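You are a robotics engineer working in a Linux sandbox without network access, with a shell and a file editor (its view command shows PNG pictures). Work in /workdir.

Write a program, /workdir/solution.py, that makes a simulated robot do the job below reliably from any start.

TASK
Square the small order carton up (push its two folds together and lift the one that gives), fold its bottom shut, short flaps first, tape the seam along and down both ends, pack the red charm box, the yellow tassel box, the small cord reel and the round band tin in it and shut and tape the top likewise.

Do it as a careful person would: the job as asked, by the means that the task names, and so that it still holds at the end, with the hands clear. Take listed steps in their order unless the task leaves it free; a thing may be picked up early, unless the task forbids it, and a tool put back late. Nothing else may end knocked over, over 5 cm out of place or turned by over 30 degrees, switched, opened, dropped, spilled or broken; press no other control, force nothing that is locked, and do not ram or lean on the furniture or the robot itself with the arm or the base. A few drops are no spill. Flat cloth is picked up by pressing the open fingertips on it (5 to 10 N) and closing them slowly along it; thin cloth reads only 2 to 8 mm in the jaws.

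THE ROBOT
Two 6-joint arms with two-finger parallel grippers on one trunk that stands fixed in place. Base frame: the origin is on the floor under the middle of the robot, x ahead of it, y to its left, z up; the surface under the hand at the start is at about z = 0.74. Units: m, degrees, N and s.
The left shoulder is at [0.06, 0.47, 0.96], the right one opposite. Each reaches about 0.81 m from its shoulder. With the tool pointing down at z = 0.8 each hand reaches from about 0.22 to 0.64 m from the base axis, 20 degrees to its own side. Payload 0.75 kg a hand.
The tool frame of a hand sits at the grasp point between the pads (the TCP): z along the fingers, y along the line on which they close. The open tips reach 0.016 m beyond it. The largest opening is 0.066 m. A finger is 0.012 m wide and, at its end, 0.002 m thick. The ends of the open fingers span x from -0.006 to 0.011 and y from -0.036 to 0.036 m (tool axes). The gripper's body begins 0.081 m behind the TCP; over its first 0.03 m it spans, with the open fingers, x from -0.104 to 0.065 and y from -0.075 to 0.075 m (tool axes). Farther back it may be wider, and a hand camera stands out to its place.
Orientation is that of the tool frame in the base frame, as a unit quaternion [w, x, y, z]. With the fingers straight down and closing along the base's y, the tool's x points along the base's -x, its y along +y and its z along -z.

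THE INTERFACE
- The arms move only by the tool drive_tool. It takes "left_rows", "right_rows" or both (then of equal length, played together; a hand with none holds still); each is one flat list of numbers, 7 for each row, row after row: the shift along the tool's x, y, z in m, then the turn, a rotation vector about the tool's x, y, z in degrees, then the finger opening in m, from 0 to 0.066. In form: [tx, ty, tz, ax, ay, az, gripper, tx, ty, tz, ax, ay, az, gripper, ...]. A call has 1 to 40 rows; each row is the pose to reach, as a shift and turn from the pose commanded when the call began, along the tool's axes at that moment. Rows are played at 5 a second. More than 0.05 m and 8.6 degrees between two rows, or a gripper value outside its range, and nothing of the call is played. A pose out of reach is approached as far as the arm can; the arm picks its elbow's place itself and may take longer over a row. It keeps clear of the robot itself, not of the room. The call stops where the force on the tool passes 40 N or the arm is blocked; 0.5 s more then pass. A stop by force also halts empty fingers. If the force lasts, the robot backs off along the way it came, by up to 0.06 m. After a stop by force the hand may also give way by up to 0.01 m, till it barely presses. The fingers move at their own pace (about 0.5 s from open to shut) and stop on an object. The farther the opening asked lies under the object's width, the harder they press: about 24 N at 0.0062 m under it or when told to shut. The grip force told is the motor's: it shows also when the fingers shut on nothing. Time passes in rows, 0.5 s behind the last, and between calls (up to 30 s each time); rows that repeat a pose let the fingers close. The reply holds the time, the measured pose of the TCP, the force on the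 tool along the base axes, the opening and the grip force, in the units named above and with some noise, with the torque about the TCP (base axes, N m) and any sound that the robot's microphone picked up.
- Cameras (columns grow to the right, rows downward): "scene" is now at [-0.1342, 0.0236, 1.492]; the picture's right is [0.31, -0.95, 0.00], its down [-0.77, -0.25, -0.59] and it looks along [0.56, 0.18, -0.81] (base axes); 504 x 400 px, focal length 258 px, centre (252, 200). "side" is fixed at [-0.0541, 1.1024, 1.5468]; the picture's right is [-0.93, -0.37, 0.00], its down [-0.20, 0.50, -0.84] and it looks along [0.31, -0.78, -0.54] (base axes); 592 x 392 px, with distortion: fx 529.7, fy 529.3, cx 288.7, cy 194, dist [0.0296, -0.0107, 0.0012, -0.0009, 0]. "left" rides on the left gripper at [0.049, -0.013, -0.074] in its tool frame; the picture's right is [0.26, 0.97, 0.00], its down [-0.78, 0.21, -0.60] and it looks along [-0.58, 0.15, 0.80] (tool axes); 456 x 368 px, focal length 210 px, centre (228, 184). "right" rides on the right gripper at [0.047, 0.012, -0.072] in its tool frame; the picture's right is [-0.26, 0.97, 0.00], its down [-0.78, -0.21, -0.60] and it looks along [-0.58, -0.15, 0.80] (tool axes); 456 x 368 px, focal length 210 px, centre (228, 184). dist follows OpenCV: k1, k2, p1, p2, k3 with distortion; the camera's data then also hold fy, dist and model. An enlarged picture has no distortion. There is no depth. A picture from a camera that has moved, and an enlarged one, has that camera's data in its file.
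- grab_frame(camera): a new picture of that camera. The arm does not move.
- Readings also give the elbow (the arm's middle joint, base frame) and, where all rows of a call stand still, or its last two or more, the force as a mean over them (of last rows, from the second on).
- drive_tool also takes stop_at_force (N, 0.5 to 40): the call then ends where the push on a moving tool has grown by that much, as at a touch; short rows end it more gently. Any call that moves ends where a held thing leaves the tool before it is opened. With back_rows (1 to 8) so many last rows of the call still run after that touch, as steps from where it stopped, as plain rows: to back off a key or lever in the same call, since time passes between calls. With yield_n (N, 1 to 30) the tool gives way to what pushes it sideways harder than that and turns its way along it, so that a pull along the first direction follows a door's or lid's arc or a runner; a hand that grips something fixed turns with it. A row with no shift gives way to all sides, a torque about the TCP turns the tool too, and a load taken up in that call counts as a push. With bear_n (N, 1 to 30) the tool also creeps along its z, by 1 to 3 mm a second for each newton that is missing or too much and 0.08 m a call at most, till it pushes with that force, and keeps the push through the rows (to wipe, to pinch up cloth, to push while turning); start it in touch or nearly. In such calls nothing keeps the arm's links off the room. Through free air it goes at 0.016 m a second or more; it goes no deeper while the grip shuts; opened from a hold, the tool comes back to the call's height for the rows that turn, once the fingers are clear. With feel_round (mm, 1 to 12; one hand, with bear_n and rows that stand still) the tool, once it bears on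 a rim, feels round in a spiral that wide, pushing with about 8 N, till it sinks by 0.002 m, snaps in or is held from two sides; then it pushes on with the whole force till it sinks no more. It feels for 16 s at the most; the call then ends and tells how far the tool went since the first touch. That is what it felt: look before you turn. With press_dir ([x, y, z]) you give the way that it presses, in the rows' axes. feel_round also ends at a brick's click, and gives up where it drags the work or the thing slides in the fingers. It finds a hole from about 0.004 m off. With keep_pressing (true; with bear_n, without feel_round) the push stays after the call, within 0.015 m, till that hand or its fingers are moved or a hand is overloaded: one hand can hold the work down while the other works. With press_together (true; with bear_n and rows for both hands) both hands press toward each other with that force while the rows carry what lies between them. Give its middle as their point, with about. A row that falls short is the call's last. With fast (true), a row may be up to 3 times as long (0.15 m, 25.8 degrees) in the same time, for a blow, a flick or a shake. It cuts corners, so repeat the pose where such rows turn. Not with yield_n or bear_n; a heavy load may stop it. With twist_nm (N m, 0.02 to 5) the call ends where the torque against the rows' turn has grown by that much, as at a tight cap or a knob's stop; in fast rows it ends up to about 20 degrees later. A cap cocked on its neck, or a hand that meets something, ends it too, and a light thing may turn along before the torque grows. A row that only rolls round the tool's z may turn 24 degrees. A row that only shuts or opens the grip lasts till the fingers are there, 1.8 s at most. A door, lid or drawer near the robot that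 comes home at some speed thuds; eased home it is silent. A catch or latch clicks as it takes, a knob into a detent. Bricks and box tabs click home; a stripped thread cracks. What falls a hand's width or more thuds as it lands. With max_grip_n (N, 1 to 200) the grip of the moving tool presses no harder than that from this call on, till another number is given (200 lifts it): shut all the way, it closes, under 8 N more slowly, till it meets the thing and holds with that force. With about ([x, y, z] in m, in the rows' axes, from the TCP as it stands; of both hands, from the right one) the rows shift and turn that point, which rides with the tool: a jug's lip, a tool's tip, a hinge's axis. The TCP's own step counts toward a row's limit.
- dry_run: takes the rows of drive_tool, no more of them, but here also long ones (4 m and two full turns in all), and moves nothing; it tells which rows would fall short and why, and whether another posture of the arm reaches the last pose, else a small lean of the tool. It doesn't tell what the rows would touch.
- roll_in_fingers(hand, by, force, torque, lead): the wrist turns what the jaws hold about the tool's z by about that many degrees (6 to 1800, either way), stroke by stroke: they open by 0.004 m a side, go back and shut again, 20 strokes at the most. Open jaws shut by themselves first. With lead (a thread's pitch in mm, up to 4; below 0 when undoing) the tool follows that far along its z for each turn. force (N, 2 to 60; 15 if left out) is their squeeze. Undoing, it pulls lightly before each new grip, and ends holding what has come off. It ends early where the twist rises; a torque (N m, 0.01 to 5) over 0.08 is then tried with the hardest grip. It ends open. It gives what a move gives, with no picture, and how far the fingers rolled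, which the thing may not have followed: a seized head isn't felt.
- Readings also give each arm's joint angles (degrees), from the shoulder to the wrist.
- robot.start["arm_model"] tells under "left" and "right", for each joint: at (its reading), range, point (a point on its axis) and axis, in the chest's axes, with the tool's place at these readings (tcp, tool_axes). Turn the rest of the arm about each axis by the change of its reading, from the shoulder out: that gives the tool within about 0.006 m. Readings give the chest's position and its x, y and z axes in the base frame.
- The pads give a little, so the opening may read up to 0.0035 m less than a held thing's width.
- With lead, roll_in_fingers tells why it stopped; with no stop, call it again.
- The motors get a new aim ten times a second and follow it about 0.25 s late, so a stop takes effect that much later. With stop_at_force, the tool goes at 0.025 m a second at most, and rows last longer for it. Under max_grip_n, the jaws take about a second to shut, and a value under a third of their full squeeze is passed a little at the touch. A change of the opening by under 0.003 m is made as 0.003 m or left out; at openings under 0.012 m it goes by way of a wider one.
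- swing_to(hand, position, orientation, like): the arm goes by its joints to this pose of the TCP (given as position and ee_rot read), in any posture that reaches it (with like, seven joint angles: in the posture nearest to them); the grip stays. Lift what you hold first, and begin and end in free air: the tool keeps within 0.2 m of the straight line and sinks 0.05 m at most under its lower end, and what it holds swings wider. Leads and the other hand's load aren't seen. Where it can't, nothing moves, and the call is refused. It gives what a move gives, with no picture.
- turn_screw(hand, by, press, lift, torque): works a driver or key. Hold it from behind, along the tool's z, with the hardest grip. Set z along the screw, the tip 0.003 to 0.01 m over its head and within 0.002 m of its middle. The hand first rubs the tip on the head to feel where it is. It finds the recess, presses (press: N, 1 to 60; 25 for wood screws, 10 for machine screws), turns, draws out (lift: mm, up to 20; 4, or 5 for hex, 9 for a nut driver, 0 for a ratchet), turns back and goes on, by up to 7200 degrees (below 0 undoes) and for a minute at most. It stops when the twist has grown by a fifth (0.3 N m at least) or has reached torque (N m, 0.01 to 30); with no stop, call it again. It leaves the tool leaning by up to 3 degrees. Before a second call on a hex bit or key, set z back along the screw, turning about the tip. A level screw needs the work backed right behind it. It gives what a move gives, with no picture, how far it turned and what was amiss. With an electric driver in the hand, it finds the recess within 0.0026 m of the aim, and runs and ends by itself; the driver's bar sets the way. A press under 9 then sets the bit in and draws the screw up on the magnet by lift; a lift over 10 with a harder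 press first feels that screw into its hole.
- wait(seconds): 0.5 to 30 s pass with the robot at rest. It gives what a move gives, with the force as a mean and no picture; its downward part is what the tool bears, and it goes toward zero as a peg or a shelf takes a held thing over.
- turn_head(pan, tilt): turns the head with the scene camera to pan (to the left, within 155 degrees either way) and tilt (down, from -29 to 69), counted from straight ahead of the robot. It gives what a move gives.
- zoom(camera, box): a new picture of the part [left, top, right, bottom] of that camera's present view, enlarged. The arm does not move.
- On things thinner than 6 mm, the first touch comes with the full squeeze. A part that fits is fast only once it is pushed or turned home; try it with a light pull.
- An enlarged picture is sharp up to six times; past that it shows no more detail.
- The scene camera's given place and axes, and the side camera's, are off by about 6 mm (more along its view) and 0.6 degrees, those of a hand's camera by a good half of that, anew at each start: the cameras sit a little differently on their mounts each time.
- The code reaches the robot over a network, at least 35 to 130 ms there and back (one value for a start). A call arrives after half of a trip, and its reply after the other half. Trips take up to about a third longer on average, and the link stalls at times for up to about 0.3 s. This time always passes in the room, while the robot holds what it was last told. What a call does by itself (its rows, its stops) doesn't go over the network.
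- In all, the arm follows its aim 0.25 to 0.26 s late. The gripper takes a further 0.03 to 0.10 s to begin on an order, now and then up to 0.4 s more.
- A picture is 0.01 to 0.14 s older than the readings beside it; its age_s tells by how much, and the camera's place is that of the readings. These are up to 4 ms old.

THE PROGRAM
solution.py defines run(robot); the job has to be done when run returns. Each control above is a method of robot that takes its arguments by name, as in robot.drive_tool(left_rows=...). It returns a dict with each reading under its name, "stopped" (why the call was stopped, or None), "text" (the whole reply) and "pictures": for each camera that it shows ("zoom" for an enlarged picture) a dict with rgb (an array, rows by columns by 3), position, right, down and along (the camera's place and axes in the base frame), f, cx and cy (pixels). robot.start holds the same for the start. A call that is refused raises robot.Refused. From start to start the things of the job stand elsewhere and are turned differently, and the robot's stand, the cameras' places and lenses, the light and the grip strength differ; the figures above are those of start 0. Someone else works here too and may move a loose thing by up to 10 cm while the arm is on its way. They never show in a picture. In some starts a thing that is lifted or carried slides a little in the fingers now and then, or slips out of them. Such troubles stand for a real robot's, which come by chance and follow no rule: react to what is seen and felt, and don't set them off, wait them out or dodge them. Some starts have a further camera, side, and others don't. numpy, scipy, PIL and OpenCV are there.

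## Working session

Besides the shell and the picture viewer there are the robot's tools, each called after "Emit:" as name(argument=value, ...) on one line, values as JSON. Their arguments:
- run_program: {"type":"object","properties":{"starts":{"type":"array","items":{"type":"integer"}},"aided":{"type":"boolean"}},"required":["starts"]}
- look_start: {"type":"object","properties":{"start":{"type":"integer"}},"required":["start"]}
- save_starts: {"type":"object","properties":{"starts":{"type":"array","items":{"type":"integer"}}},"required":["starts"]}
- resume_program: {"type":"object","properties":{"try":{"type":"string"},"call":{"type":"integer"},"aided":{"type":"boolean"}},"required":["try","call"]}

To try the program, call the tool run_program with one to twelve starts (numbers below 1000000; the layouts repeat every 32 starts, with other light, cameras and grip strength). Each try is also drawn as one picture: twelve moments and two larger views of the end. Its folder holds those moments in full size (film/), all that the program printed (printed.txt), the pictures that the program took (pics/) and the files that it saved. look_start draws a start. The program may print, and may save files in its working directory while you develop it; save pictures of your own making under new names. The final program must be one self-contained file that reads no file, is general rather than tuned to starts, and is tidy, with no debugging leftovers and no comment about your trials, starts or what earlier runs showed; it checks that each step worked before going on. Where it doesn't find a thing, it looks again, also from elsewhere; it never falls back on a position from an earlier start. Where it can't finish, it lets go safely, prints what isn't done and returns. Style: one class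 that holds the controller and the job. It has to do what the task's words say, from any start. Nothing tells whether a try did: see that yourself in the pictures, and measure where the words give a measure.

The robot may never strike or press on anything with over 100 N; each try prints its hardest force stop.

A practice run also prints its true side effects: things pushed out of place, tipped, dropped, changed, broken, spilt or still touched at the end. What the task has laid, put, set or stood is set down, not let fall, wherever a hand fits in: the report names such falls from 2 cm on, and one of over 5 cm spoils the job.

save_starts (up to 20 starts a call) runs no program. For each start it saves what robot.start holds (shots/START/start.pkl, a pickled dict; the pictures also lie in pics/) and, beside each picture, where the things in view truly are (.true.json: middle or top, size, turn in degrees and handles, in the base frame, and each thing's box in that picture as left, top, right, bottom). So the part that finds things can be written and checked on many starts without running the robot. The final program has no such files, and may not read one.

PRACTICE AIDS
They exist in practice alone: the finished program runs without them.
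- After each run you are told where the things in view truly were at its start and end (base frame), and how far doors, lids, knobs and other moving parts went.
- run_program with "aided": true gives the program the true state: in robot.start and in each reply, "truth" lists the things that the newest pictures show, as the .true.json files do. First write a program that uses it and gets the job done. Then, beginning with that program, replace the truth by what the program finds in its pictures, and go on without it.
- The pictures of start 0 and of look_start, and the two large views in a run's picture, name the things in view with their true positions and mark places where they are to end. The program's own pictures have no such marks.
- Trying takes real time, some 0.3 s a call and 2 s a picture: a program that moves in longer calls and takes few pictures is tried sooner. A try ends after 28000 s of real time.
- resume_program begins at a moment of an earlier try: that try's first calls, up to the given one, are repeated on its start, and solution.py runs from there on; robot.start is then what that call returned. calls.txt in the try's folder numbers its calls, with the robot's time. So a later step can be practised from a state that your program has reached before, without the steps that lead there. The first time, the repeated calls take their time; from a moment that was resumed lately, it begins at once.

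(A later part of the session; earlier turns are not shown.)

```bash
cd /workdir; cat src/job.py
```

```text
DOWN = aim(0, 0, 180)
FOLD = 0.205  # half the length of the flat carton
END, WALL = 0.122, 0.0868  # half the outer length and width of the squared carton
RIM = {'bottom': 0.927, 'top': 0.843}  # height of the walls' upper edge, by the side that is up
FOLDING = vec(0.385, 0.025, 0), 100.0  # where the carton stands, and its yaw
TURNING = vec(0.376, -0.095, 0), 100.0
TAPING = (vec(0.372, -0.122, 0), 142.5), (vec(0.374, -0.11, 0), 143.5), (vec(0.376, -0.098, 0), 145.0), (vec(0.38, -0.085, 0), 148.0)
RED, YELLOW, REEL, TIN, GUN = 'red charm box', 'yellow tassel box', 'small cord reel', 'round band tin', 'tape gun'
SIZE = {RED: vec(0.11, 0.052, 0.036), YELLOW: vec(0.125, 0.045, 0.032), REEL: vec(0.054, 0.054, 0.038),
        TIN: vec(0.054, 0.054, 0.03), GUN: vec(0.307, 0.125, 0.058)}
HAND = {RED: 'left', YELLOW: 'left', REEL: 'right', TIN: 'right', GUN: 'right'}
GIRTH = {RED: 0.052, YELLOW: 0.045, REEL: 0.054, TIN: 0.054, GUN: 0.022}  # where the fingers take it
GRASP_HEIGHT = 0.027
# The tape gun's axes run from handle to roller, to the left and up, as it lies on the table.
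ROLL = vec(0.0345, 0.009, 0)  # from the middle of the gun
ROLLER = vec(0.1415, -0.053, 0)
HANDLE = vec(-0.039, -0.017, 0)
GUN_TOOL = frame(vec(sin(50), 0, -cos(50)), -Y)  # the hand, once the gun has sagged against it
GUN_TCP = vec(-0.19, 0.0353, -0.008)  # from the roller
GUN_LEVEL = 0.77
SHAPE = {**{name: [cuboid((*-SIZE[name][:2] / 2, TABLE), (*SIZE[name][:2] / 2, TABLE + SIZE[name][2]))] for name in (RED, YELLOW)},
         REEL: [drum(0.027, 0.776, 0.778), drum(0.023, 0.742, 0.776), drum(0.027, 0.74, 0.742)], TIN: [drum(0.023, 0.77, 0.77)],
         GUN: [drum(0.0545, 0.746, 0.794, ROLL), drum(0.0125, 0.746, 0.794, ROLLER), cuboid((-0.1535, -0.0275, 0.751), (-0.0315, -0.0065, 0.787)),
               np.array([(x, y, z) for x, y in ((0.083, 0.034), (0.131, -0.059)) for z in (0.746, 0.794)])]}
TINT = {RED: ['red'], YELLOW: ['yellow'], REEL: ['white', 'red'], TIN: ['blue'], GUN: ['red', 'orange', 'yellow']}
LOAD = {name: [(x * (SIZE[name][0] - 0.05) / 2, 0, 0.005, 0.032) for x in (-1, 0, 1)] for name in (RED, YELLOW, REEL, TIN)}
LOAD[GUN] = [(*GUN_TOOL.T @ (vec(x, y, 0) - GUN_TCP), radius) for x, y, radius in ((0, 0, 0.035), (-0.05, 0.02, 0.04), (-0.107, 0.062, 0.06), (-0.28, 0.036, 0.025))]
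PACKING = {YELLOW: (0.03, 0.036, 0, 22), RED: (0.03, -0.028, 0, -8), TIN: (0.06, 0.016, 0.035, 14), REEL: (0.0, -0.028, 0.036, 0)}  # u, n, height, lean
PLATFORM = cuboid((-0.1, -0.7, 0.83), (0.186, 0.7, 0.83))
SPRUNG = 53.0  # the angle to which a folded long flap springs back
FLAT = 4.0  # the angle between the walls of the flat carton


def bending(angle):
    """The force that folds a long flap, by its angle."""
    return np.interp(angle, [-30, 0, 10, 35, 60], [3, 6, 9.5, 9.5, 7])


def easel(foot, right, left):
    """The box round a board that leans back from its foot at this x."""
    return vec(foot, (right + left) / 2, TABLE) + turn(Y, 14) @ (0.15, 0, 0.1), turn(Y, 14), vec(0.15, (left - right) / 2, 0.2)


class Job:
    """Squares, shuts, tapes and packs the carton. Its axes are u, along it to the left, and n, across it and away."""

    def __init__(self, robot):
        self.robot, self.now = robot, robot.start
        self.sent, self.goal, self.lead, self.strain = {}, {}, {}, {}
        self.offset = {hand: (np.zeros(3), np.eye(3)) for hand in HANDS}
        for hand in HANDS:
            self.rebase(hand)
        self.gap = {hand: OPEN for hand in HANDS}
        self.held = {hand: None for hand in HANDS}
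        self.miss = {}  # how far, in its own axes, a hand was found to lie from where it reads
        self.failures = 0  # of the present step
        self.pressing = False  # whether the left hand keeps the flaps shut
        self.mount = {camera: np.zeros(6) for camera in ('scene', *HANDS)}
        self.stance, self.centre, self.yaw = 'lying', vec(0.42, 0, TABLE), 90.0
        self.skew, self.flaps = FLAT, (0, 0, 0)  # the angles of the walls, and of the near, far and short flaps
        self.things = {}  # middle and yaw of what lies on the table
        self.leaflet = easel(0.6, -0.45, 0.35)
        self.edge, self.wall = 0.22, -0.6  # x of the table's near edge, and y of the wall on its right
        self.taping, self.gun_tcp, self.gun_rest = TAPING[0], GUN_TCP, None
        self.drift = -0.006 * heading(self.taping[1] - 90)  # by which the roller strays from its readings between the far end and the near one
#CTRL
    def obstacles(self):
        boxes = [block((0.15, -1, 0), (1.2, 1, TABLE)), block((-0.4, -0.7, 0), (0.18, 0.7, 0.83)), self.leaflet,
                 block((0.6, 0.25, 0.7), (0.9, 0.65, 0.88)), block((-0.5, -1.5, 0), (1.2, self.wall, 2))]
        near, far, short = self.flaps
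        half = np.abs(carton(self.stance, self.skew, min(near, SPRUNG) or -6, min(far, SPRUNG), short) - TABLE * Z).max((0, 1))
        boxes.append((vec(*self.centre[:2], TABLE), turn(Z, self.yaw), half))
        return boxes + [(middle, turn(Z, yaw), SIZE[name] / 2) for name, (middle, yaw) in self.things.items()]

    def both(self, ways, **options):
        """Moves both hands through a list of (left, right) waypoints."""
        return self.go(left=[w[0] for w in ways], right=[w[1] for w in ways], **options)

    def off_goal(self, hand):
        return self.pose(hand)[0] - self.goal[hand].p

    def free_hands(self):
        return [hand for hand in HANDS if not self.held[hand] and not (hand == 'left' and self.pressing)]

    def park(self, *hands):
        for hand in hands:
            home = Way(vec(0.33, 0.4 * SIDE[hand], 1.12), DOWN)
            if norm(self.goal[hand].p - home.p) > 0.01:
                self.travel(hand, home)

    def at(self, along, across, up=0.0):
        return self.centre + heading(self.yaw) * along + heading(self.yaw - 90) * across + Z * up

    def approach(self, ways):
        """Brings both hands to the waypoints that a function gives for the carton, following it if it has been moved."""
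        for _ in range(3):
            for hand, way in zip(HANDS, ways()):
                self.travel(hand, way)
            before = self.centre, self.yaw, self.skew
            if not self.sight_carton() or norm(self.centre - before[0]) < 0.015 and abs(self.yaw - before[1]) < 5:
                self.centre, self.yaw, self.skew = before
                return
        raise Trouble('the carton does not stay where it is')

    def retreat(self):
        """Lets go of everything: puts back what the hands hold, and draws them back along their fingers."""
        self.pressing, ways = False, {}
        for hand in HANDS:
            p, R = self.pose(hand)
            if self.clearance(hand, self.joints(hand), self.obstacles())[0] < 0.02:
                ways[hand] = Way(p, R), Way(p + (0.1 * Z if self.held[hand] else 0.03 * Z - 0.06 * R[:, 2]), R)
        if ways:
            self.go(step=0.015, **ways)
        self.park(*self.free_hands())
        for hand in HANDS:
            if self.held[hand]:
                self.put_back(hand)
                self.park(hand)

    def attempt(self, step):
        """Does a step; where it fails, the hands let go and it begins anew, a little differently each time."""
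        for left, self.failures in zip(range(7, -1, -1), (0, 1, 2, 3, 4, 1, 2, 3)):
            try:
                if self.failures:
                    self.retreat()
                if self.failures and self.things:
                    self.find_carton()
                return step()
            except Trouble as trouble:
                self.note('trouble', str(trouble))
                if not left:
                    raise
#SEE
    # ---------------------------------------------------------------- squaring

    def pusher(self, tip, tilt, force=None):
        """The left fingertips, side by side against the left fold."""
        cant = (0, 3, -3, 0, 5)[self.failures]  # both tips have to get down to the lower layer
        return tip_at(tip, turn(Z, self.yaw - 90) @ turn(Y, cant) @ turn(X, -tilt) @ frame(-Z, X), 0.04, force)

    def lifter(self, tip, swivel, tilt, force=None):
        """The lower right fingertip against the right fold; unswivelled, the upper one reaches over the carton."""
        R = turn(heading(self.yaw - 90), 2.5 * sin(swivel) * (self.failures > 0)) @ turn(Z, self.yaw - 90 + swivel) @ turn(X, tilt) @ DOWN
        return Way(tip - TIP * R[:, 2] + R[:, 1] * OPEN / 2 + heading(self.yaw) * 0.008 * sin(swivel), R, OPEN, force, tip)

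    def lifter_tip(self):
        return self.tip('right') - self.pose('right')[1][:, 1] * OPEN / 2

    def touch_table(self, hand, tip):
        """Lowers a hand till it bears on the table; returns the height that its fingertip then reads."""
        for _ in range(2):
            self.press(hand, 5, rows=12)
            self.note('touch', tip()[2])
            if tip()[2] < TABLE + 0.012:
                return tip()[2]
        raise Trouble(f'the {hand} hand did not get down to the table')

    def flatten(self):
        """Presses a half open carton flat again."""
        def on_top(up, force=0.0):
            return tip_at(self.at(-0.02, 0, up), aim(azimuth(self.centre - shoulder(hand)), 20, 180), OPEN, -force * Z)

        hand = 'left' if self.centre[1] > 0.02 else 'right'
        self.travel(hand, on_top(0.05 + 0.173 * sin(self.skew)))
        self.go(step=0.012, **{hand: on_top(0.014, 6)})
        self.call('wait', seconds=12)
        self.go(**{hand: on_top(0.12)})
        self.skew = FLAT
        self.find_carton()

    def square(self):
        """Pushes the folds together, lifts the right one and bends the walls past square, so that they spring back to it."""
        def beside(up):
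            return self.pusher(self.at(FOLD + 0.02, 0, up), 12), self.lifter(self.at(-FOLD - 0.018, 0, up), swivel, 22)

        if self.failures and self.skew < 8:
            self.sight_carton([(self.yaw, FLAT), (self.yaw, 18)])
        if self.skew > 70:
            return
        if self.skew > 8:
            self.flatten()
        if self.failures:
            self.make_room()
        swivel = next((s for s in range(-85, -45, 4) if 0 < posture('right', *self.lifter(self.at(0.03 - FOLD, 0), s, 22)[:2])[5] < 166), -45)
        self.approach(partial(beside, 0.08))
        self.both([beside(0.05), beside(0.02)], step=0.012)
        self.settle(*HANDS)
        ground = self.touch_table('left', partial(self.tip, 'left')), self.touch_table('right', self.lifter_tip)
        u, yaw = heading(self.yaw), self.yaw
        fence, ram = self.goal['left']._replace(at=self.tip('left')), moved(self.goal['right'], 0.003 * Z)  # a fingertip that drags digs in
        self.both([(fence, ram)] + [(fence._replace(force=-push * u - 7 * Z), tip_at(ram.p + TIP * ram.R[:, 2] + 0.04 * u, ram.R, None, push * u))
                                    for push in range(0, 14, 2)], step=0.005, hold=3)
        left, right = (vec(*tip[:2], height) for tip, height in zip((self.tip('left'), self.lifter_tip() + 0.008 * u), ground))
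        self.note('folds', (left - self.centre) @ u, (right - self.centre) @ u, ground)
        if abs((left - right) @ u - 2 * FOLD - 0.008) > 0.022:
            raise Trouble('the fingertips missed the folds')
        nearest = self.centre[0] - 0.135 * abs(sin(yaw)) - FOLD * abs(cos(yaw))
        if nearest < 0.188:
            shift, tips = (0.215 - nearest) * X, (fence.at + 0.003 * Z, self.goal['right'].at)
            self.both([(tip_at(tips[0] + s, fence.R, None, -9 * u), tip_at(tips[1] + s, ram.R, None, 9 * u)) for s in (0, shift)], step=0.01, hold=2)
            self.centre = self.centre + shift
            raise Trouble("the carton lay too far under the robot's platform to open")
        slide, more = np.clip((left - 0.125 * u)[1] - 0.01, 0, 0.18), 0.0

        def opened(angle):
            """Once the left wall is steep, the left fingertips leave the table and the carton slides to the right."""
            shift = u * np.interp(angle, [56, 70], [0, -slide])
            rise = np.interp(angle, [44, 56, 70], [0, 0.008, 0.014])
            across, down = unit(vec(0.24 + 0.17 * cos(angle), 0.17 * sin(angle)))
            push = min(22 + self.failures, 3.4 / (sin(angle) * across - cos(angle) * down)) + more
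            fold = right + shift + u * 0.17 * (1 - cos(angle)) + Z * (0.17 * sin(angle) + np.interp(angle, [40, 85], [0.002, -0.018]))
            return (self.pusher(left + shift + rise * (Z - 0.3 * u), np.interp(angle, [30, 48, 85], [12, 16, 42]), -push * across * u + Z * np.interp(angle, [17, 44], [-7, 0])),
                    self.lifter(fold, np.interp(angle, [25, 70], [swivel, 0]), np.interp(angle, [60, 85], [22, 30]), push * (across * u - down * Z)))

        def open_by(*angles):
            """Returns by how much the hands stay farther apart than they should."""
            self.both([opened(a) for a in angles], step=0.012, hold=1)
            self.note('opened', angles[-1], more)
            lag = (self.off_goal('left') - self.off_goal('right')) @ u
            if abs(lag) > 0.035:
                raise Trouble('a fingertip slipped off its fold')
            return lag

        open_by(0.1, 0.2, 0.5, 1, 2, 4, 8, 12, 17, 22, 25)
        shut = self.sight_carton([(yaw, 25), (yaw, FLAT)], slope=0.175) and self.skew < 12
        self.yaw = yaw
        if shut:
            open_by(17, 8, 1)
            raise Trouble('the fold did not give')
        lag = open_by(30, 37, 44, 50, 56)
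        for angles in ((63, 70), (78, 85), (85,), (85,)):
            more = np.clip(more + 170 * lag, -1.5, 7)
            lag = open_by(*angles)
        self.press('right', 12, keep_pressing=True)
        self.go(step=0.02, left=[moved(self.goal['left'], shift) for shift in (0.02 * u + 0.015 * Z, 0.12 * u + 0.2 * Z - 0.06 * X)])
        self.rebase('right')
        corner = self.lifter_tip() + 0.005 * u
        height = corner[2] - TABLE - 0.002

        def leaning(angle, up):
            tip = corner - u * height * cos(angle) + Z * (height * (sin(angle) - 1) + up)
            return self.lifter(tip, 0, np.interp(angle, [114, 140], [30, 35]), None if up else Z * np.interp(angle, [96, 114, 125], [-15, -10, -5]))

        self.centre, self.skew = vec(*(left - (slide + 0.12) * u)[:2], TABLE), 86
        self.go(step=0.01, hold=1, right=[leaning(a, 0) for a in (92, 96, 102, 108, 114, 122, 130, 139)])
        self.note('leaning')
        self.call('wait', seconds=10)
        self.go(step=0.015, right=[leaning(a, 0.01) for a in range(130, 60, -10)] + [moved(leaning(70, 0.05), -0.05 * u)])
        self.find_carton()
        if self.skew < 70:
            raise Trouble('the carton sank back')

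    # ---------------------------------------------------------------- carrying the carton

    @staticmethod
    def clamp(middle, yaw, roll, left_tilt, right_tilt, right_roll, gap, force=0.0, out=0.0, twist=0.0):
        """Fingertips against both ends: the open left ones steer the carton, and the shut right ones are its pivot."""
< truncated lines 260-483 >
...n(2, *map(slack, qs)) + 400 * min(0.008, *((box_distance(centres, box) - radii).min() for box in boxes))

        return max(options, key=worth if like is None else lambda way: np.trace(way.R.T @ like.R))

    def hover(self, name, height):
        """Brings a hand to just above a thing, led by its own camera; returns the waypoint for taking it."""
        hand = HAND[name]
        for _ in range(5):
            self.find(name)
            middle, way = self.things[name][0], self.grasp(name)
            self.travel(hand, moved(way, (height + 0.04) * Z))
            for _ in range(2):
                seen, before, way = self.sight(name, hand), way, self.grasp(name, like=way)
                if not seen or norm(way.p - before.p) > 0.025 or norm(rotvec(way.R.T @ before.R)) > 15:
                    break
                self.go(**{hand: moved(way, height * Z)})
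                self.settle(hand, tolerance=0.0015)
            else:
                self.miss[hand] = (middle - self.things[name][0]) @ way.R
                return way
        raise Trouble(f'the {name} is not where it was seen')

    def pick(self, name, lift):
        hand, way = HAND[name], self.hover(name, 0.06 if name == GUN else 0.045)
        self.go(step=0.009, hold=1, **{hand: [moved(way, -0.04 * way.R[:, 2]), way]})
        if self.off_goal(hand)[2] > 0.013:
            raise Trouble(f'a finger landed on the {name}')
        self.settle(hand, tolerance=0.004)
        self.note('at', name)
        self.grip(hand, 0.0, max_grip_n=14 if name == GUN else 12)
        self.call('wait', seconds=1)
        self.note('gripped', name)
        self.held[hand] = Held(name, Way(way.p, way.R), self.things.pop(name))
        self.check_hold(hand)
        self.go(step=0.02, hold=3, **{hand: Way(way.p + lift * Z, way.R)})
        if name == GUN:  # held lightly till now, it has sagged against the hand
            self.grip(hand, 0.0, max_grip_n=200)
        if self.width(hand) > GIRTH[name] + 0.006:
            raise Trouble(f'the {name} sits askew in the hand')

    def put_down(self, hand, way, place, lift):
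        """Lowers the held thing onto the table, lets go of it and lifts the hand."""
        name = self.held[hand].name
        self.go(step=0.012, hold=2, **{hand: moved(way, (0.002 if name == GUN else -0.002) * Z)})
        self.things[name], self.held[hand] = place, None
        self.grip(hand, 0.05 if name == GUN else OPEN)
        self.go(step=0.02, **{hand: moved(way, lift * Z)})

    def put_back(self, hand):
        name, way, place = self.held[hand]
        self.travel(hand, moved(way, (0.17 if name == GUN else 0.08) * Z))
        self.put_down(hand, way, place, 0.1)

    def free_room(self, name, middle):
        """How far a thing at this place would keep from the room that the work needs, and from the other things."""
        length, width, _ = SIZE[name]
        points = middle + np.outer(np.linspace(-1, 1, 3) * (length - width) / 2, heading(self.things[name][1]))
        radius = width / 2 * (1 if length == width else 1.3)
        needed = [(vec(*place[:2], TABLE), turn(Z, yaw), vec(END + 0.03, WALL + 0.03, 1))
                  for place, yaw in (FOLDING, TURNING, self.taping, (self.taping[0], 100), (self.taping[0], 125))]
        needed += [(self.at(side * FOLD, 0), turn(Z, self.yaw), vec(*room, 1)) for side, room in ((1, (0.047, 0.045)), (-1, (0.04, 0.03)))]
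        others = [(m, turn(Z, yaw), SIZE[other] / 2) for other, (m, yaw) in self.things.items() if other != name]
        gun, gun_yaw = self.things[GUN]
        others += [(self.centre, turn(Z, self.yaw), vec(FOLD - 0.015, 0.125, 1)), (gun + turn(Z, gun_yaw) @ HANDLE, turn(Z, gun_yaw), vec(0.1, 0.07, 1)),
                   (self.leaflet[0], self.leaflet[1], self.leaflet[2] + 0.02)]
        return [min(box_distance(points, box).min() for box in boxes) - radius for boxes in (needed, others)]

    def make_room(self):
        """Chooses where to tape, and moves aside what lies at the folds or where the carton is to stand."""
        def room(place, yaw):
            gun, gun_yaw = self.things[GUN]
            roll = box_distance(gun + turn(Z, gun_yaw) @ ROLL, (place + TABLE * Z, turn(Z, yaw), vec(END, WALL, 1))) - 0.055
            return min(0.015, roll, box_distance(place + 0.9 * Z - 0.27 * heading(yaw), self.leaflet))

        self.taping = max(TAPING, key=lambda choice: room(*choice))
        for name in PACKING:
            if self.failures:
                self.find(name)
            middle, yaw = self.things[name]
            if self.free_room(name, middle)[0] >= 0:
                continue
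            hand = HAND[name]
            places = [vec(x, y, middle[2]) for x in np.arange(self.edge + 0.05, 0.6, 0.01) for y in np.arange(0.1, 0.52, 0.01) * SIDE[hand]
                      if 0.27 < norm(vec(x, y) - shoulder(hand)[:2]) < 0.57]
            place = max(places, key=lambda p: min(0, *(self.free_room(name, p) - vec(0.012, 0.03))) - 0.02 * norm(p - middle))
            there = self.grasp(name, place)
            self.note('aside', name, middle, place)
            self.pick(name, 0.06)
            taken = self.held[hand].way.R
            there = Way(there.p, turn(Z, azimuth(there.R[:, 2]) - azimuth(taken[:, 2])) @ taken if hand == 'right' else taken)
            self.travel(hand, moved(there, 0.06 * Z))
            self.put_down(hand, there, (place, yaw), 0.08)
            self.park(hand)
            self.find(name)

    def pack(self, name):
        """The boxes go side by side at the left end, and the round things on top of them."""
        hand, (along, across, base, lean) = HAND[name], PACKING[name]
        if self.failures and self.lies_inside(name):
            self.things.pop(name, None)
            return
        self.park(OTHER[hand])
        self.pick(name, 0.08)
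        self.find_carton()
        taken = self.held[hand].way.R
        for more in (0, 4, 8, 12, 16):  # a stretched arm has to slant the hand
            R = turn(heading(self.yaw), -lean) @ aim(self.yaw + 180 * (hand == 'left'), more - np.degrees(np.arctan2(taken[2, 0], -taken[2, 2])), 180)
            way = Way(self.at(along, across, -0.0955 + base + GRASP_HEIGHT + SIZE[name][1] / 2 * sin(abs(lean))) - R @ self.miss[hand] * (0.6, 0.6, 0), R)
            above = moved(way, 0.19 * Z - 0.015 * heading(self.yaw - 90))
            if min(slack(posture(hand, w.p, R)) for w in (way, above)) > -1:
                break
        self.travel(hand, above)
        self.go(step=0.02, **{hand: moved(way, 0.04 * Z)})
        self.settle(hand)
        self.go(step=0.008, hold=1, **{hand: moved(way, -0.002 * Z)})
        self.note('placed', name)
        self.held[hand] = None
        self.grip(hand, min(OPEN, SIZE[name][1] + 0.012))
        self.go(step=0.015, **{hand: [moved(way, 0.04 * Z), above]})
        self.park(hand)
        if not self.lies_inside(name):
            raise Trouble(f'the {name} is not to be seen in the carton')

    def lies_inside(self, name):
        """Whether a thing's colour shows through the carton's open top."""
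        opening = [self.at(along, across) for along in np.arange(-0.108, 0.11, 0.004) for across in np.arange(-0.08, 0.06, 0.004)]
        shown = sample(self.look(self.centre, 0.2), TINT[name][0], np.array(opening)).sum()
        self.note('taped', [shown])
        return shown > 20

    # ---------------------------------------------------------------- taping

    def roller_at(self, along, up, lean, force=(0, 0)):
        """The gun with its roller in the plane of the seam, leaning toward u and pushing with a force along u and up."""
        u = heading(self.yaw)
        nose, side = -Z * cos(lean) - u * sin(lean), np.cross(Z, u)
        cant = np.degrees((self.gun_tcp - GUN_TCP)[2] / GUN_TCP[0])  # a roller that bears on its edge twists the gun in the grip
        G = np.column_stack([nose, np.cross(side, nose), side]) @ turn(Y, np.interp(lean, [9, 54], [cant, 0]))
        share = np.interp(along, [-END, END], [0, 0.65]) + np.interp(lean, [9, 54], [0, 0.35])
        roller = self.at(along, (0.002, 0.002, 0.011, -0.008, 0.002)[self.failures], up) - share * self.drift
        return Way(roller + G @ self.gun_tcp, G @ GUN_TOOL, 0.0, force[0] * u + force[1] * Z, roller)

    def roll(self, *poses, **options):
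        self.go(step=0.01, hold=1, right=[self.roller_at(*pose) for pose in poses], **options)
        self.note('roll', poses[-1][:2])

    def roll_on_wall(self, side, lean, heights):
        """Feels for the near (side 1) or far (-1) end wall with the roller, and rolls over it."""
        force = -side * (8.5 + 0.6 * self.failures), 0
        self.settle('right')
        self.roll(*[(side * (END + 0.004), heights[0], lean)] * 2, (side * (END + 0.012), heights[0], lean, force))
        p, R = self.pose('right')
        along = side * (END + 0.012) + (p - R @ GUN_TOOL.T @ self.gun_tcp - self.goal['right'].at) @ heading(self.yaw)
        self.roll(*[(along, up, lean, force) for up in heights])

    def lay_tape(self):
        """Lays the tape up the far end, along the seam and down the near end, then draws the gun away to part it."""
        def feasible(side, lean):
            """Whether the arm gets there, and is not too stretched to bear the gun."""
            q = posture('right', *self.roller_at(side * (END + 0.02), -0.02, lean)[:2])
            reach = norm((links('right', q)[1] - shoulder('right'))[:2])
            return slack(q) >= 4 and reach < 0.545 and self.clearance('right', q, [self.leaflet])[0] > -0.015

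        def stray():
            """How far the roller is from where it was taken to be."""
            self.settle('right')
            seen, G = self.find_roller(), self.pose('right')[1] @ GUN_TOOL.T
            return None if seen is None else (seen - G @ (GUN_TCP - self.gun_tcp), G)

        self.gun_tcp = GUN_TCP
        self.travel('right', self.roller_at(-0.15, 0.04, 5))
        if not (seen := stray()):
            raise Trouble('the tape gun does not lie in the hand as it should')
        self.gun_tcp = GUN_TCP - seen[0] @ seen[1]
        lean = next(filter(partial(feasible, -1), range(-35, -12, 3)), -12)  # the farther the gun leans out, the harder the grip lets it press
        self.note('lean', lean)
        self.go(right=[self.roller_at(-0.152, 0, lean / 2), self.roller_at(-0.15, -0.06, lean)])
        self.roll_on_wall(-1, lean, (-0.06, -0.012))
        self.roll((-0.132, 0.004, 0.8 * lean, (5, 0)), (-0.134, 0.02, lean / 2, (2, 0)), (-0.13, 0.04, 3), (-0.106, 0.036, 3))
        self.settle('right')
        self.roll((-0.106, 0.008, 0))
        self.roll(*[(-0.106, 0.008, 0)] * 7, (-0.025, 0.008, 0), bearing=-7.5 * Z)
        edge = tip_at(self.at(0, 0.075, 0.003), aim(-88, 38, 180), 0.0, -12 * Z)
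        self.go(left=moved(self.goal['left'], 0.05 * Z + 0.02 * heading(self.yaw)))
        self.travel('left', moved(edge, 0.035 * Z))
        self.go(step=0.01, hold=1, left=edge)
        self.roll(*[(along, 0.008, lean) for along, lean in [(-0.03, 0)] * 7 + [(0.03, 7), (0.132, 9)]], bearing=-7.5 * Z)
        lean = next(filter(partial(feasible, 1), range(66 if self.stance == 'bottom' else 62, 54, -2)), 54)  # it also keeps the blade off the wall
        self.note('lean', lean)
        self.roll((0.138, 0.022, 25), (0.148, 0.012, lean), (0.155, -0.015, lean))
        if seen := stray():
            self.drift = seen[0]
        self.roll((0.15, -0.03, lean))
        middle = tip_at(self.at(-0.01, 0.008, 0.003), aim(-88, 38, 180), 0.0, -18 * Z)
        self.go(step=0.012, hold=1, left=[moved(edge, 0.025 * Z), moved(middle, 0.025 * Z), middle])
        self.roll_on_wall(1, lean, (-0.03, -0.006, -0.062))
        self.roll((0.15, -0.04, lean - 2), (0.155, 0.025, 48))
        self.go(left=[moved(middle, 0.03 * Z), moved(edge, 0.06 * Z)])
        self.roll((0.13, 0.1, 24))

    def tape_shows(self, view, points):
        """Whether the card is redder, or gleams, in part of a line across each of these points."""
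        steps = np.outer(np.linspace(-0.055, 0.055, 34), heading(self.yaw - 90))
        contrasts = []
        for line in np.array(points)[:, None] + steps:
            card = line[~sample(view, 'grey', line) | sample(view, 'white', line)]
            contrasts.append(len(card) > 20 and max(np.ptp(np.percentile(sample(view, channel, card), (25, 80))) / least
                                                    for channel, least in (('warmth', 0.045), ('light', 0.12))))
        self.note('taped', np.array(contrasts, float) * 10)
        return min(contrasts) > 1

    def check_tape(self):
        """The head looks at the seam and the near end, and the right hand at the far end."""
        seam = [self.at(along, 0) for along in np.linspace(-0.108, 0.108, 10)]
        if not self.tape_shows(self.look(self.centre, 0.2), seam + [self.at(END, 0, -depth) for depth in (0.012, 0.025, 0.038)]):
            raise Trouble('the tape does not cover the seam and the near end')
        self.travel('right', Way(self.at(-END - 0.05, 0, 0.03), aim(self.yaw, 0, 180), OPEN))
        view = self.picture('right')
        self.park('right')
        if not self.tape_shows(view, [self.at(-END, 0, -depth) for depth in (0.02, 0.032)]):
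            raise Trouble('the tape does not run down the far end')

    def seal(self):
        self.slide(*self.taping)
        self.hold_flaps_shut()
        self.pick(GUN, 0.17)
        if not self.gun_rest or not self.failures and norm(self.held['right'].place[0] - self.gun_rest.place[0]) > 0.04:
            self.gun_rest = self.held['right']
        self.held['right'] = self.gun_rest
        self.flaps = 90, 90, 92
        self.find_carton()
        self.lay_tape()
        self.pressing = False
        self.park('left')
        self.put_back('right')
        self.park('right')
        self.find_carton()
        self.check_tape()

    # ---------------------------------------------------------------- the job

    def plan(self):
        def shutting(side):
            return [(f'fold the short {side} flaps', self.fold_short_flaps), (f'fold the near {side} flap', self.fold_near_flap),
                    (f'fold the far {side} flap', self.fold_far_flap), (f'tape the {side}', self.seal)]

        return [('find the things', self.survey), ('make room', self.make_room), ('square the carton', self.square),
                ('stand the carton up', self.stand_up), *shutting('bottom'), ('turn the carton over', self.turn_over),
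                ('open the top wide', self.flare_near_flap), *[(f'pack the {name}', partial(self.pack, name)) for name in PACKING], *shutting('top')]

    def run(self):
        steps = self.plan()
        try:
            while steps:
                self.attempt(steps[0][1])
                steps.pop(0)
        except Trouble as trouble:
            print(f'Stopped because {trouble}. Not done: {"; ".join(what for what, _ in steps)}.')
            with suppress(Trouble):
                self.retreat()
```

```bash
cd /workdir; sed -n 256,490p src/job.py
```

```text
    @staticmethod
    def clamp(middle, yaw, roll, left_tilt, right_tilt, right_roll, gap, force=0.0, out=0.0, twist=0.0):
        """Fingertips against both ends: the open left ones steer the carton, and the shut right ones are its pivot."""
        u = heading(yaw)
        reach = u * (END + 0.003 + out)
        return (tip_at(middle + reach, turn(Z, twist) @ turn(u, roll) @ aim(yaw + 180, left_tilt, 180), gap, -force * u),
                tip_at(middle - reach, aim(yaw, right_tilt, right_roll), 0.0, force * u))

    def carry(self, force, path, stance, flaps, place):
        """Clamps the carton by its ends and takes it along a path of the clamp, after which it has a new stance, flaps and place."""
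        def check_clamp():
            self.note('clamped')
            if abs(norm(self.tip('left') - self.tip('right')) - 2 * END - 0.01) > 0.028:
                raise Trouble('the hands do not hold the carton by its ends')

        self.approach(lambda: self.clamp(path()[0][0] + 0.03 * Z, *path()[0][1:], out=0.035))
        poses = path()
        first, last, twist = poses[0], poses[-1], 0
        self.both([self.clamp(*first, out=0.02)])
        self.settle(*HANDS)
        self.both([self.clamp(*first, force=force)], step=0.005, hold=2)
        for pair in zip(poses, poses[1:]):
            check_clamp()
            self.both([self.clamp(*[a + (b - a) * s for a, b in zip(*pair)], force=force) for s in np.arange(1, 7) / 6], step=0.02)
        self.stance, self.flaps, self.centre, self.yaw, self.skew = stance, flaps, vec(*place[:2], RIM[stance]), last[1], 90
        check_clamp()
        down = last[0] - 0.004 * Z, *last[1:]
        for _ in range(5):
            self.both([self.clamp(*down, force=6, twist=twist)], step=0.005, hold=2)
            if stance == 'top' or flaps[2] or not self.sight_carton() or abs(self.skew - 88) < 2 or abs(self.yaw - last[1]) > 12:
                break
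            twist = np.clip(twist + self.skew - 88, -24, 24)  # the left wall turns with the left hand, which trues the corners
        self.both([self.clamp(*pose, out=out, twist=twist) for pose, out in ((last, 0.01), (last, 0.03), ((last[0] + 0.03 * Z, *last[1:]), 0.04))], step=0.012)
        self.find_carton()

    def stand_up(self):
        """Rolls the lying carton a quarter turn onto its top flaps."""
        def path():
            start, end = self.at(0, 0, 0.1235), place + 0.877 * Z + heading(yaw - 90) * 0.035
            tilt = np.interp(self.yaw, [68, 80], [100, 90])
            poses = [(start, self.yaw, 90, tilt, 78), (start + 0.13 * Z, self.yaw, 90, tilt, 82), (end + 0.09 * Z, yaw, 180, 90, 82), (end, yaw, 180, 104, 82)]
            return [(*pose, pose[2] - 225, 0.06) for pose in poses]

        place, yaw = FOLDING
        if self.stance == 'lying':
            self.carry(10, path, 'bottom', self.flaps, place)

    def slide(self, place, yaw, leeway=1.0):
        """Slides the standing carton along the table and turns it, till it stands square at a place."""
        def pose(centre, yaw):
            if self.stance == 'bottom' and not self.flaps[2]:  # it shears easily, so the fingers must be square to its ends
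                return vec(*centre[:2], 0.877), yaw, 180, 104, 82, -45, 0.06
            tilt, nearer = (14, 0.01) if self.flaps[2] else (62, 0.02)
            return vec(*centre[:2], RIM[self.stance] - 0.02) - heading(yaw - 90) * nearer, yaw, 0, tilt, tilt, 180, 0.06

        for _ in range(3):
            if max(norm((self.centre - place)[:2]) / 0.014, abs(self.yaw - yaw) / 3.5) < leeway and (self.flaps[2] or abs(self.skew - 90) < 3.5):
                return
            self.carry(8, lambda: [pose(self.centre, self.yaw), pose(place, self.yaw), pose(place, yaw)], self.stance, self.flaps, place)

    def turn_over(self):
        """Turns the carton from its top flaps onto its taped bottom."""
        def path():
            start, high = self.at(0, 0, -0.075), place + 0.96 * Z
            poses = [(start, self.yaw, 180, 112, 80), (start + 0.03 * Z, self.yaw, 180, 100, 82), (high, yaw, 180, 90, 82),
                     (high, yaw, 90, 90, 82), (high, yaw - 5, 0, 90, 82), (place + 0.816 * Z, yaw - 5, 0, 79, 63)]
            return [(*pose, pose[2] - 90, 0.035) for pose in poses]

        place, yaw = FOLDING
        if self.stance == 'bottom':
            self.slide(*TURNING)
            self.carry(12, path, 'top', (0, 0, 0), place)

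    # ---------------------------------------------------------------- flaps

    def fold_short_flaps(self):
        """Each hand braces an end wall with one finger and bends its flap in with the other, far enough for it to stay flat."""
        def astride(hand, tilt, gap, out, up, sway=0.0):
            R = aim(self.yaw + 90 + 90 * SIDE[hand], tilt, 90 * SIDE[hand])
            return tip_at(self.at(SIDE[hand] * (END + out), SIDE[hand] * sway, up) + R[:, 1] * np.sign(R[2, 1]) * gap / 2, R, gap)

        def pair(*pose):
            return [astride(hand, *pose) for hand in HANDS]

        self.slide(*FOLDING, 2.6)
        self.approach(partial(pair, 62, OPEN, 0.055, 0.005))
        bent = pair(35, OPEN, 0.004, -0.04)
        ways = [pair(62, OPEN, 0.033, 0.005), pair(60, OPEN, 0.012, 0), pair(50, OPEN, 0.004, -0.015)]
        for sway in (0.012, 0.018, 0.024, 0):
            self.both(ways + [bent], step=0.012, hold=1)
            self.note('shorts in')
            jammed = max(self.off_goal(hand)[2] for hand in HANDS) > 0.011
            if not jammed:
                break
            ways = [pair(42, OPEN, 0.006, -0.027, side * sway) for side in (0, 1, -1, 0)]  # lets the flaps true the corners
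        if not jammed:
            free = HANDS if self.stance == 'bottom' else ('right',)  # the packed things lie under the left top flap
            for gap in (0.045, 0.045, 0.02, 0.02, 0.02, 0.02):
                done = self.go(step=0.008, hold=4, **{hand: astride(hand, 28, gap, 0.003, -0.05) for hand in free})
                high = [hand for hand in free if self.off_goal(hand)[2] > 0.007]
                if done and not high and max(map(self.width, free)) < 0.025:
                    break
                for hand in high:
                    self.anchor(hand)
            self.note('shorts bent')
            self.call('wait', seconds=12)
            self.flaps = *self.flaps[:2], 92
        self.both([bent, pair(50, OPEN, 0.01, 0), pair(50, OPEN, 0.04, 0.03)], step=0.015)
        if jammed:
            raise Trouble('the short flaps jam')
        self.find_carton()

    def on_flap(self, side, along, angle, R, force=0.0, radius=0.071, out=0.003):
        """Shut fingertips on the outer face of the far (side 1) or near (-1) long flap, folded in by this angle.

        While the flap stands upright they also drag it down, which keeps the carton from tipping."""
        outward = side * heading(self.yaw - 90)
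        edge, face = Z * cos(angle) - outward * sin(angle), outward * cos(angle) + Z * sin(angle)
        drag = np.interp(angle, [0, 15, 30, 55], [0, 0.45, 0.45, 0]) if force > 0 and radius > 0 else 0
        return tip_at(self.at(along, side * WALL, 0.002) + edge * radius + face * out, R, 0.0, -force * (face + drag * Z))

    def flap_is_down(self, pusher):
        """Whether the hand that pushes a long flap has come as near to the one that braces the carton as it should."""
        off = self.off_goal(pusher)
        return abs((off - self.off_goal(OTHER[pusher])) @ heading(self.yaw - 90)) < 0.035 and abs(off[2]) < 0.015

    def fold_near_flap(self):
        """The left fingers, astride the far flap, brace the carton and keep the left short flap down."""
        def hold(up, out, force=0.0):
            return tip_at(self.at(0.075, WALL + out - 0.025, up), aim(self.yaw + 180, 55, 180), 0.05, -force * heading(self.yaw - 90) - 0.5 * force * Z)

        def push(angle, force=0.0, out=0.003):
            return self.on_flap(-1, 0.07, angle, aim(self.yaw - 85, np.interp(angle, [0, 90], [tilt, 38]), 90), force, out=out)

        if self.failures:
            self.fold_short_flaps()
        start, tilt = (0, 70) if self.stance == 'bottom' else (-50, 55)
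        self.approach(lambda: (moved(hold(0.07, 0.02), 0.08 * heading(self.yaw)), push(start, out=0.035)))
        self.go(step=0.012, left=[hold(0.07, 0.02), hold(0, 0.015), hold(-0.006, 0.002)])
        self.note('held')
        self.both([(hold(-0.006, 0.002, bending(a) * cos(a)), push(a, bending(a))) for a in range(start, 90, 10)]
                  + [(hold(-0.006, 0.002), push(90, 9))], step=0.012, hold=2)
        self.note('near down')
        down = self.flap_is_down('right')
        if down:
            self.call('wait', seconds=12)
            self.flaps = SPRUNG, 0, 92
        self.go(step=0.015, right=[push(a, out=0.008) for a in (75, 60, 45)] + [push(30, out=0.04)] if down else push(start, out=0.035))
        self.go(step=0.015, left=[hold(0, 0.015), hold(0.06, 0.02), moved(hold(0.08, 0.02), 0.08 * heading(self.yaw))])
        if not down:
            raise Trouble('the near flap did not fold')
        self.find_carton()

    def fold_far_flap(self):
        def push(angle, force=0.0, out=0.003):
            return self.on_flap(1, 0.03, angle, aim(self.yaw + 102, np.interp(angle, [0, 90], [72, 38]), 90), force, out=out)

        def brace(force=0.0, out=0.003):
            return self.on_flap(-1, 0.03, 0, aim(self.yaw - 90, 24, 90), force, -0.012, out)

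        self.slide(*self.taping)
        self.approach(lambda: (push(0, out=0.03), brace(out=0.03)))
        self.both([(push(a, bending(a)), brace(bending(a) * cos(a))) for a in range(0, 90, 10)] + [(push(90, 9), brace())], step=0.012, hold=2)
        self.note('far down')
        if not self.flap_is_down('left'):
            self.both([(push(0, out=0.03), brace(out=0.03))], step=0.015)
            raise Trouble('the far flap did not fold')
        self.call('wait', seconds=12)
        self.flaps = SPRUNG, SPRUNG, 92
        self.both([(push(a, out=0.008), brace(out=0.01)) for a in (75, 60, 45)] + [(push(30, out=0.05), brace(out=0.04))], step=0.015)
        self.find_carton()

    def hold_flaps_shut(self):
        """The open left fingers come down on both sprung long flaps and press them flat."""
        def tent(angle, force=0.0, up=0.0):
            gap = min(OPEN, 2 * (WALL - 0.064 * sin(angle)))
            return tip_at(self.at(0.05, 0, 0.004 + 0.064 * cos(angle) + up), aim(self.yaw + 180, 32, 180), gap, -force * Z)

        self.travel('left', tent(50, up=0.07))
        self.go(left=tent(50, up=0.035))
        self.settle('left')
        self.go(step=0.008, hold=1, left=[tent(*pose) for pose in ((50, 0), (60, 3), (75, 6), (90, 10), (90, 14))])
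        self.note('tent')
        if abs(self.off_goal('left')[2]) > 0.012:
            raise Trouble('the long flaps do not lie flat')
        self.pressing = True

    def flare_near_flap(self):
        """Bends the near top flap outward, to make room for a hand in the carton."""
        def brace(up, out, force=0.0):
            return tip_at(self.at(0.02, WALL - 0.004 - out + OPEN / 2, up), aim(self.yaw + 180, 17, 180), OPEN, force * heading(self.yaw - 90))

        def pull(angle, force=0.0, radius=0.066, out=0.008):
            return self.on_flap(-1, 0.01, -angle, aim(self.yaw, 10, 180), -force, radius, -out)

        self.slide(*FOLDING, 2.6)
        self.approach(lambda: (brace(0.12, 0.022), pull(0, radius=0.125, out=0.03)))
        self.both([(brace(0.025, 0.022), pull(0, out=0.03)), (brace(0.025, 0), pull(0, out=0.014))], step=0.015)
        self.both([(brace(0.025, 0, 6), pull(a, 6, 0.066 + a * 5e-5, 0.006)) for a in range(10, 90, 10)], step=0.012, hold=2)
        self.note('flared')
        self.call('wait', seconds=12)
        self.go(step=0.015, right=[pull(a, out=0.012) for a in (65, 50, 35)] + [pull(15, radius=0.13)])
        self.go(left=[brace(0.025, 0.02), brace(0.13, 0.02)])
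        self.flaps = -44, 0, 0
        self.find_carton()

    # ---------------------------------------------------------------- taking things and putting them down

    def grasp(self, name, middle=None, like=None):
        """The waypoint at which a thing is taken: across a box or the gun's handle, or leaning toward a round thing."""
        middle, yaw = self.things[name][0] if middle is None else middle, self.things[name][1]
        hand, p, outward = HAND[name], vec(*middle[:2], TABLE + GRASP_HEIGHT), azimuth(middle - shoulder(HAND[name]))
        if name == GUN:
            tip = vec(*middle[:2], TABLE + 0.012) + turn(Z, yaw) @ HANDLE
            options = [tip_at(tip, turn(Z, yaw + twist) @ turn(X, 0.6 * twist) @ aim(0, pitch), 0.044)
                       for pitch in (24, 19) for twist in (0, 3, -3, 6, -6, 9, -9)]
        elif hand == 'right':
            options = [Way(p, aim(outward + twist, lean, 180), OPEN) for lean in (32, 16) for twist in (0, 15, -15, 30, -30, 45, -45, 60, -60)]
        else:
            options = [Way(p, turn(heading(outward - 90), lean) @ frame(-Z, heading(yaw + side)), OPEN) for lean in (0, 6, 12, 18) for side in (90, -90)]
            options.sort(key=lambda way: way.R[2, 0] > 0.03)
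        boxes = [box for box in self.obstacles()[2:] if box[0] is not self.things[name][0]] + [block((-0.4, -0.7, 0), (0.21, 0.7, 0.85))]

        def worth(way):
            qs = np.array([posture(hand, way.p + z * Z, way.R) for z in (0, 0.17 if name == GUN else 0.08)])
            centres, radii = arm_shape(hand, qs, hand_shape(way.gap))
            return min(2, *map(slack, qs)) + 400 * min(0.008, *((box_distance(centres, box) - radii).min() for box in boxes))

        return max(options, key=worth if like is None else lambda way: np.trace(way.R.T @ like.R))

    def hover(self, name, height):
        """Brings a hand to just above a thing, led by its own camera; returns the waypoint for taking it."""
        hand = HAND[name]
        for _ in range(5):
```

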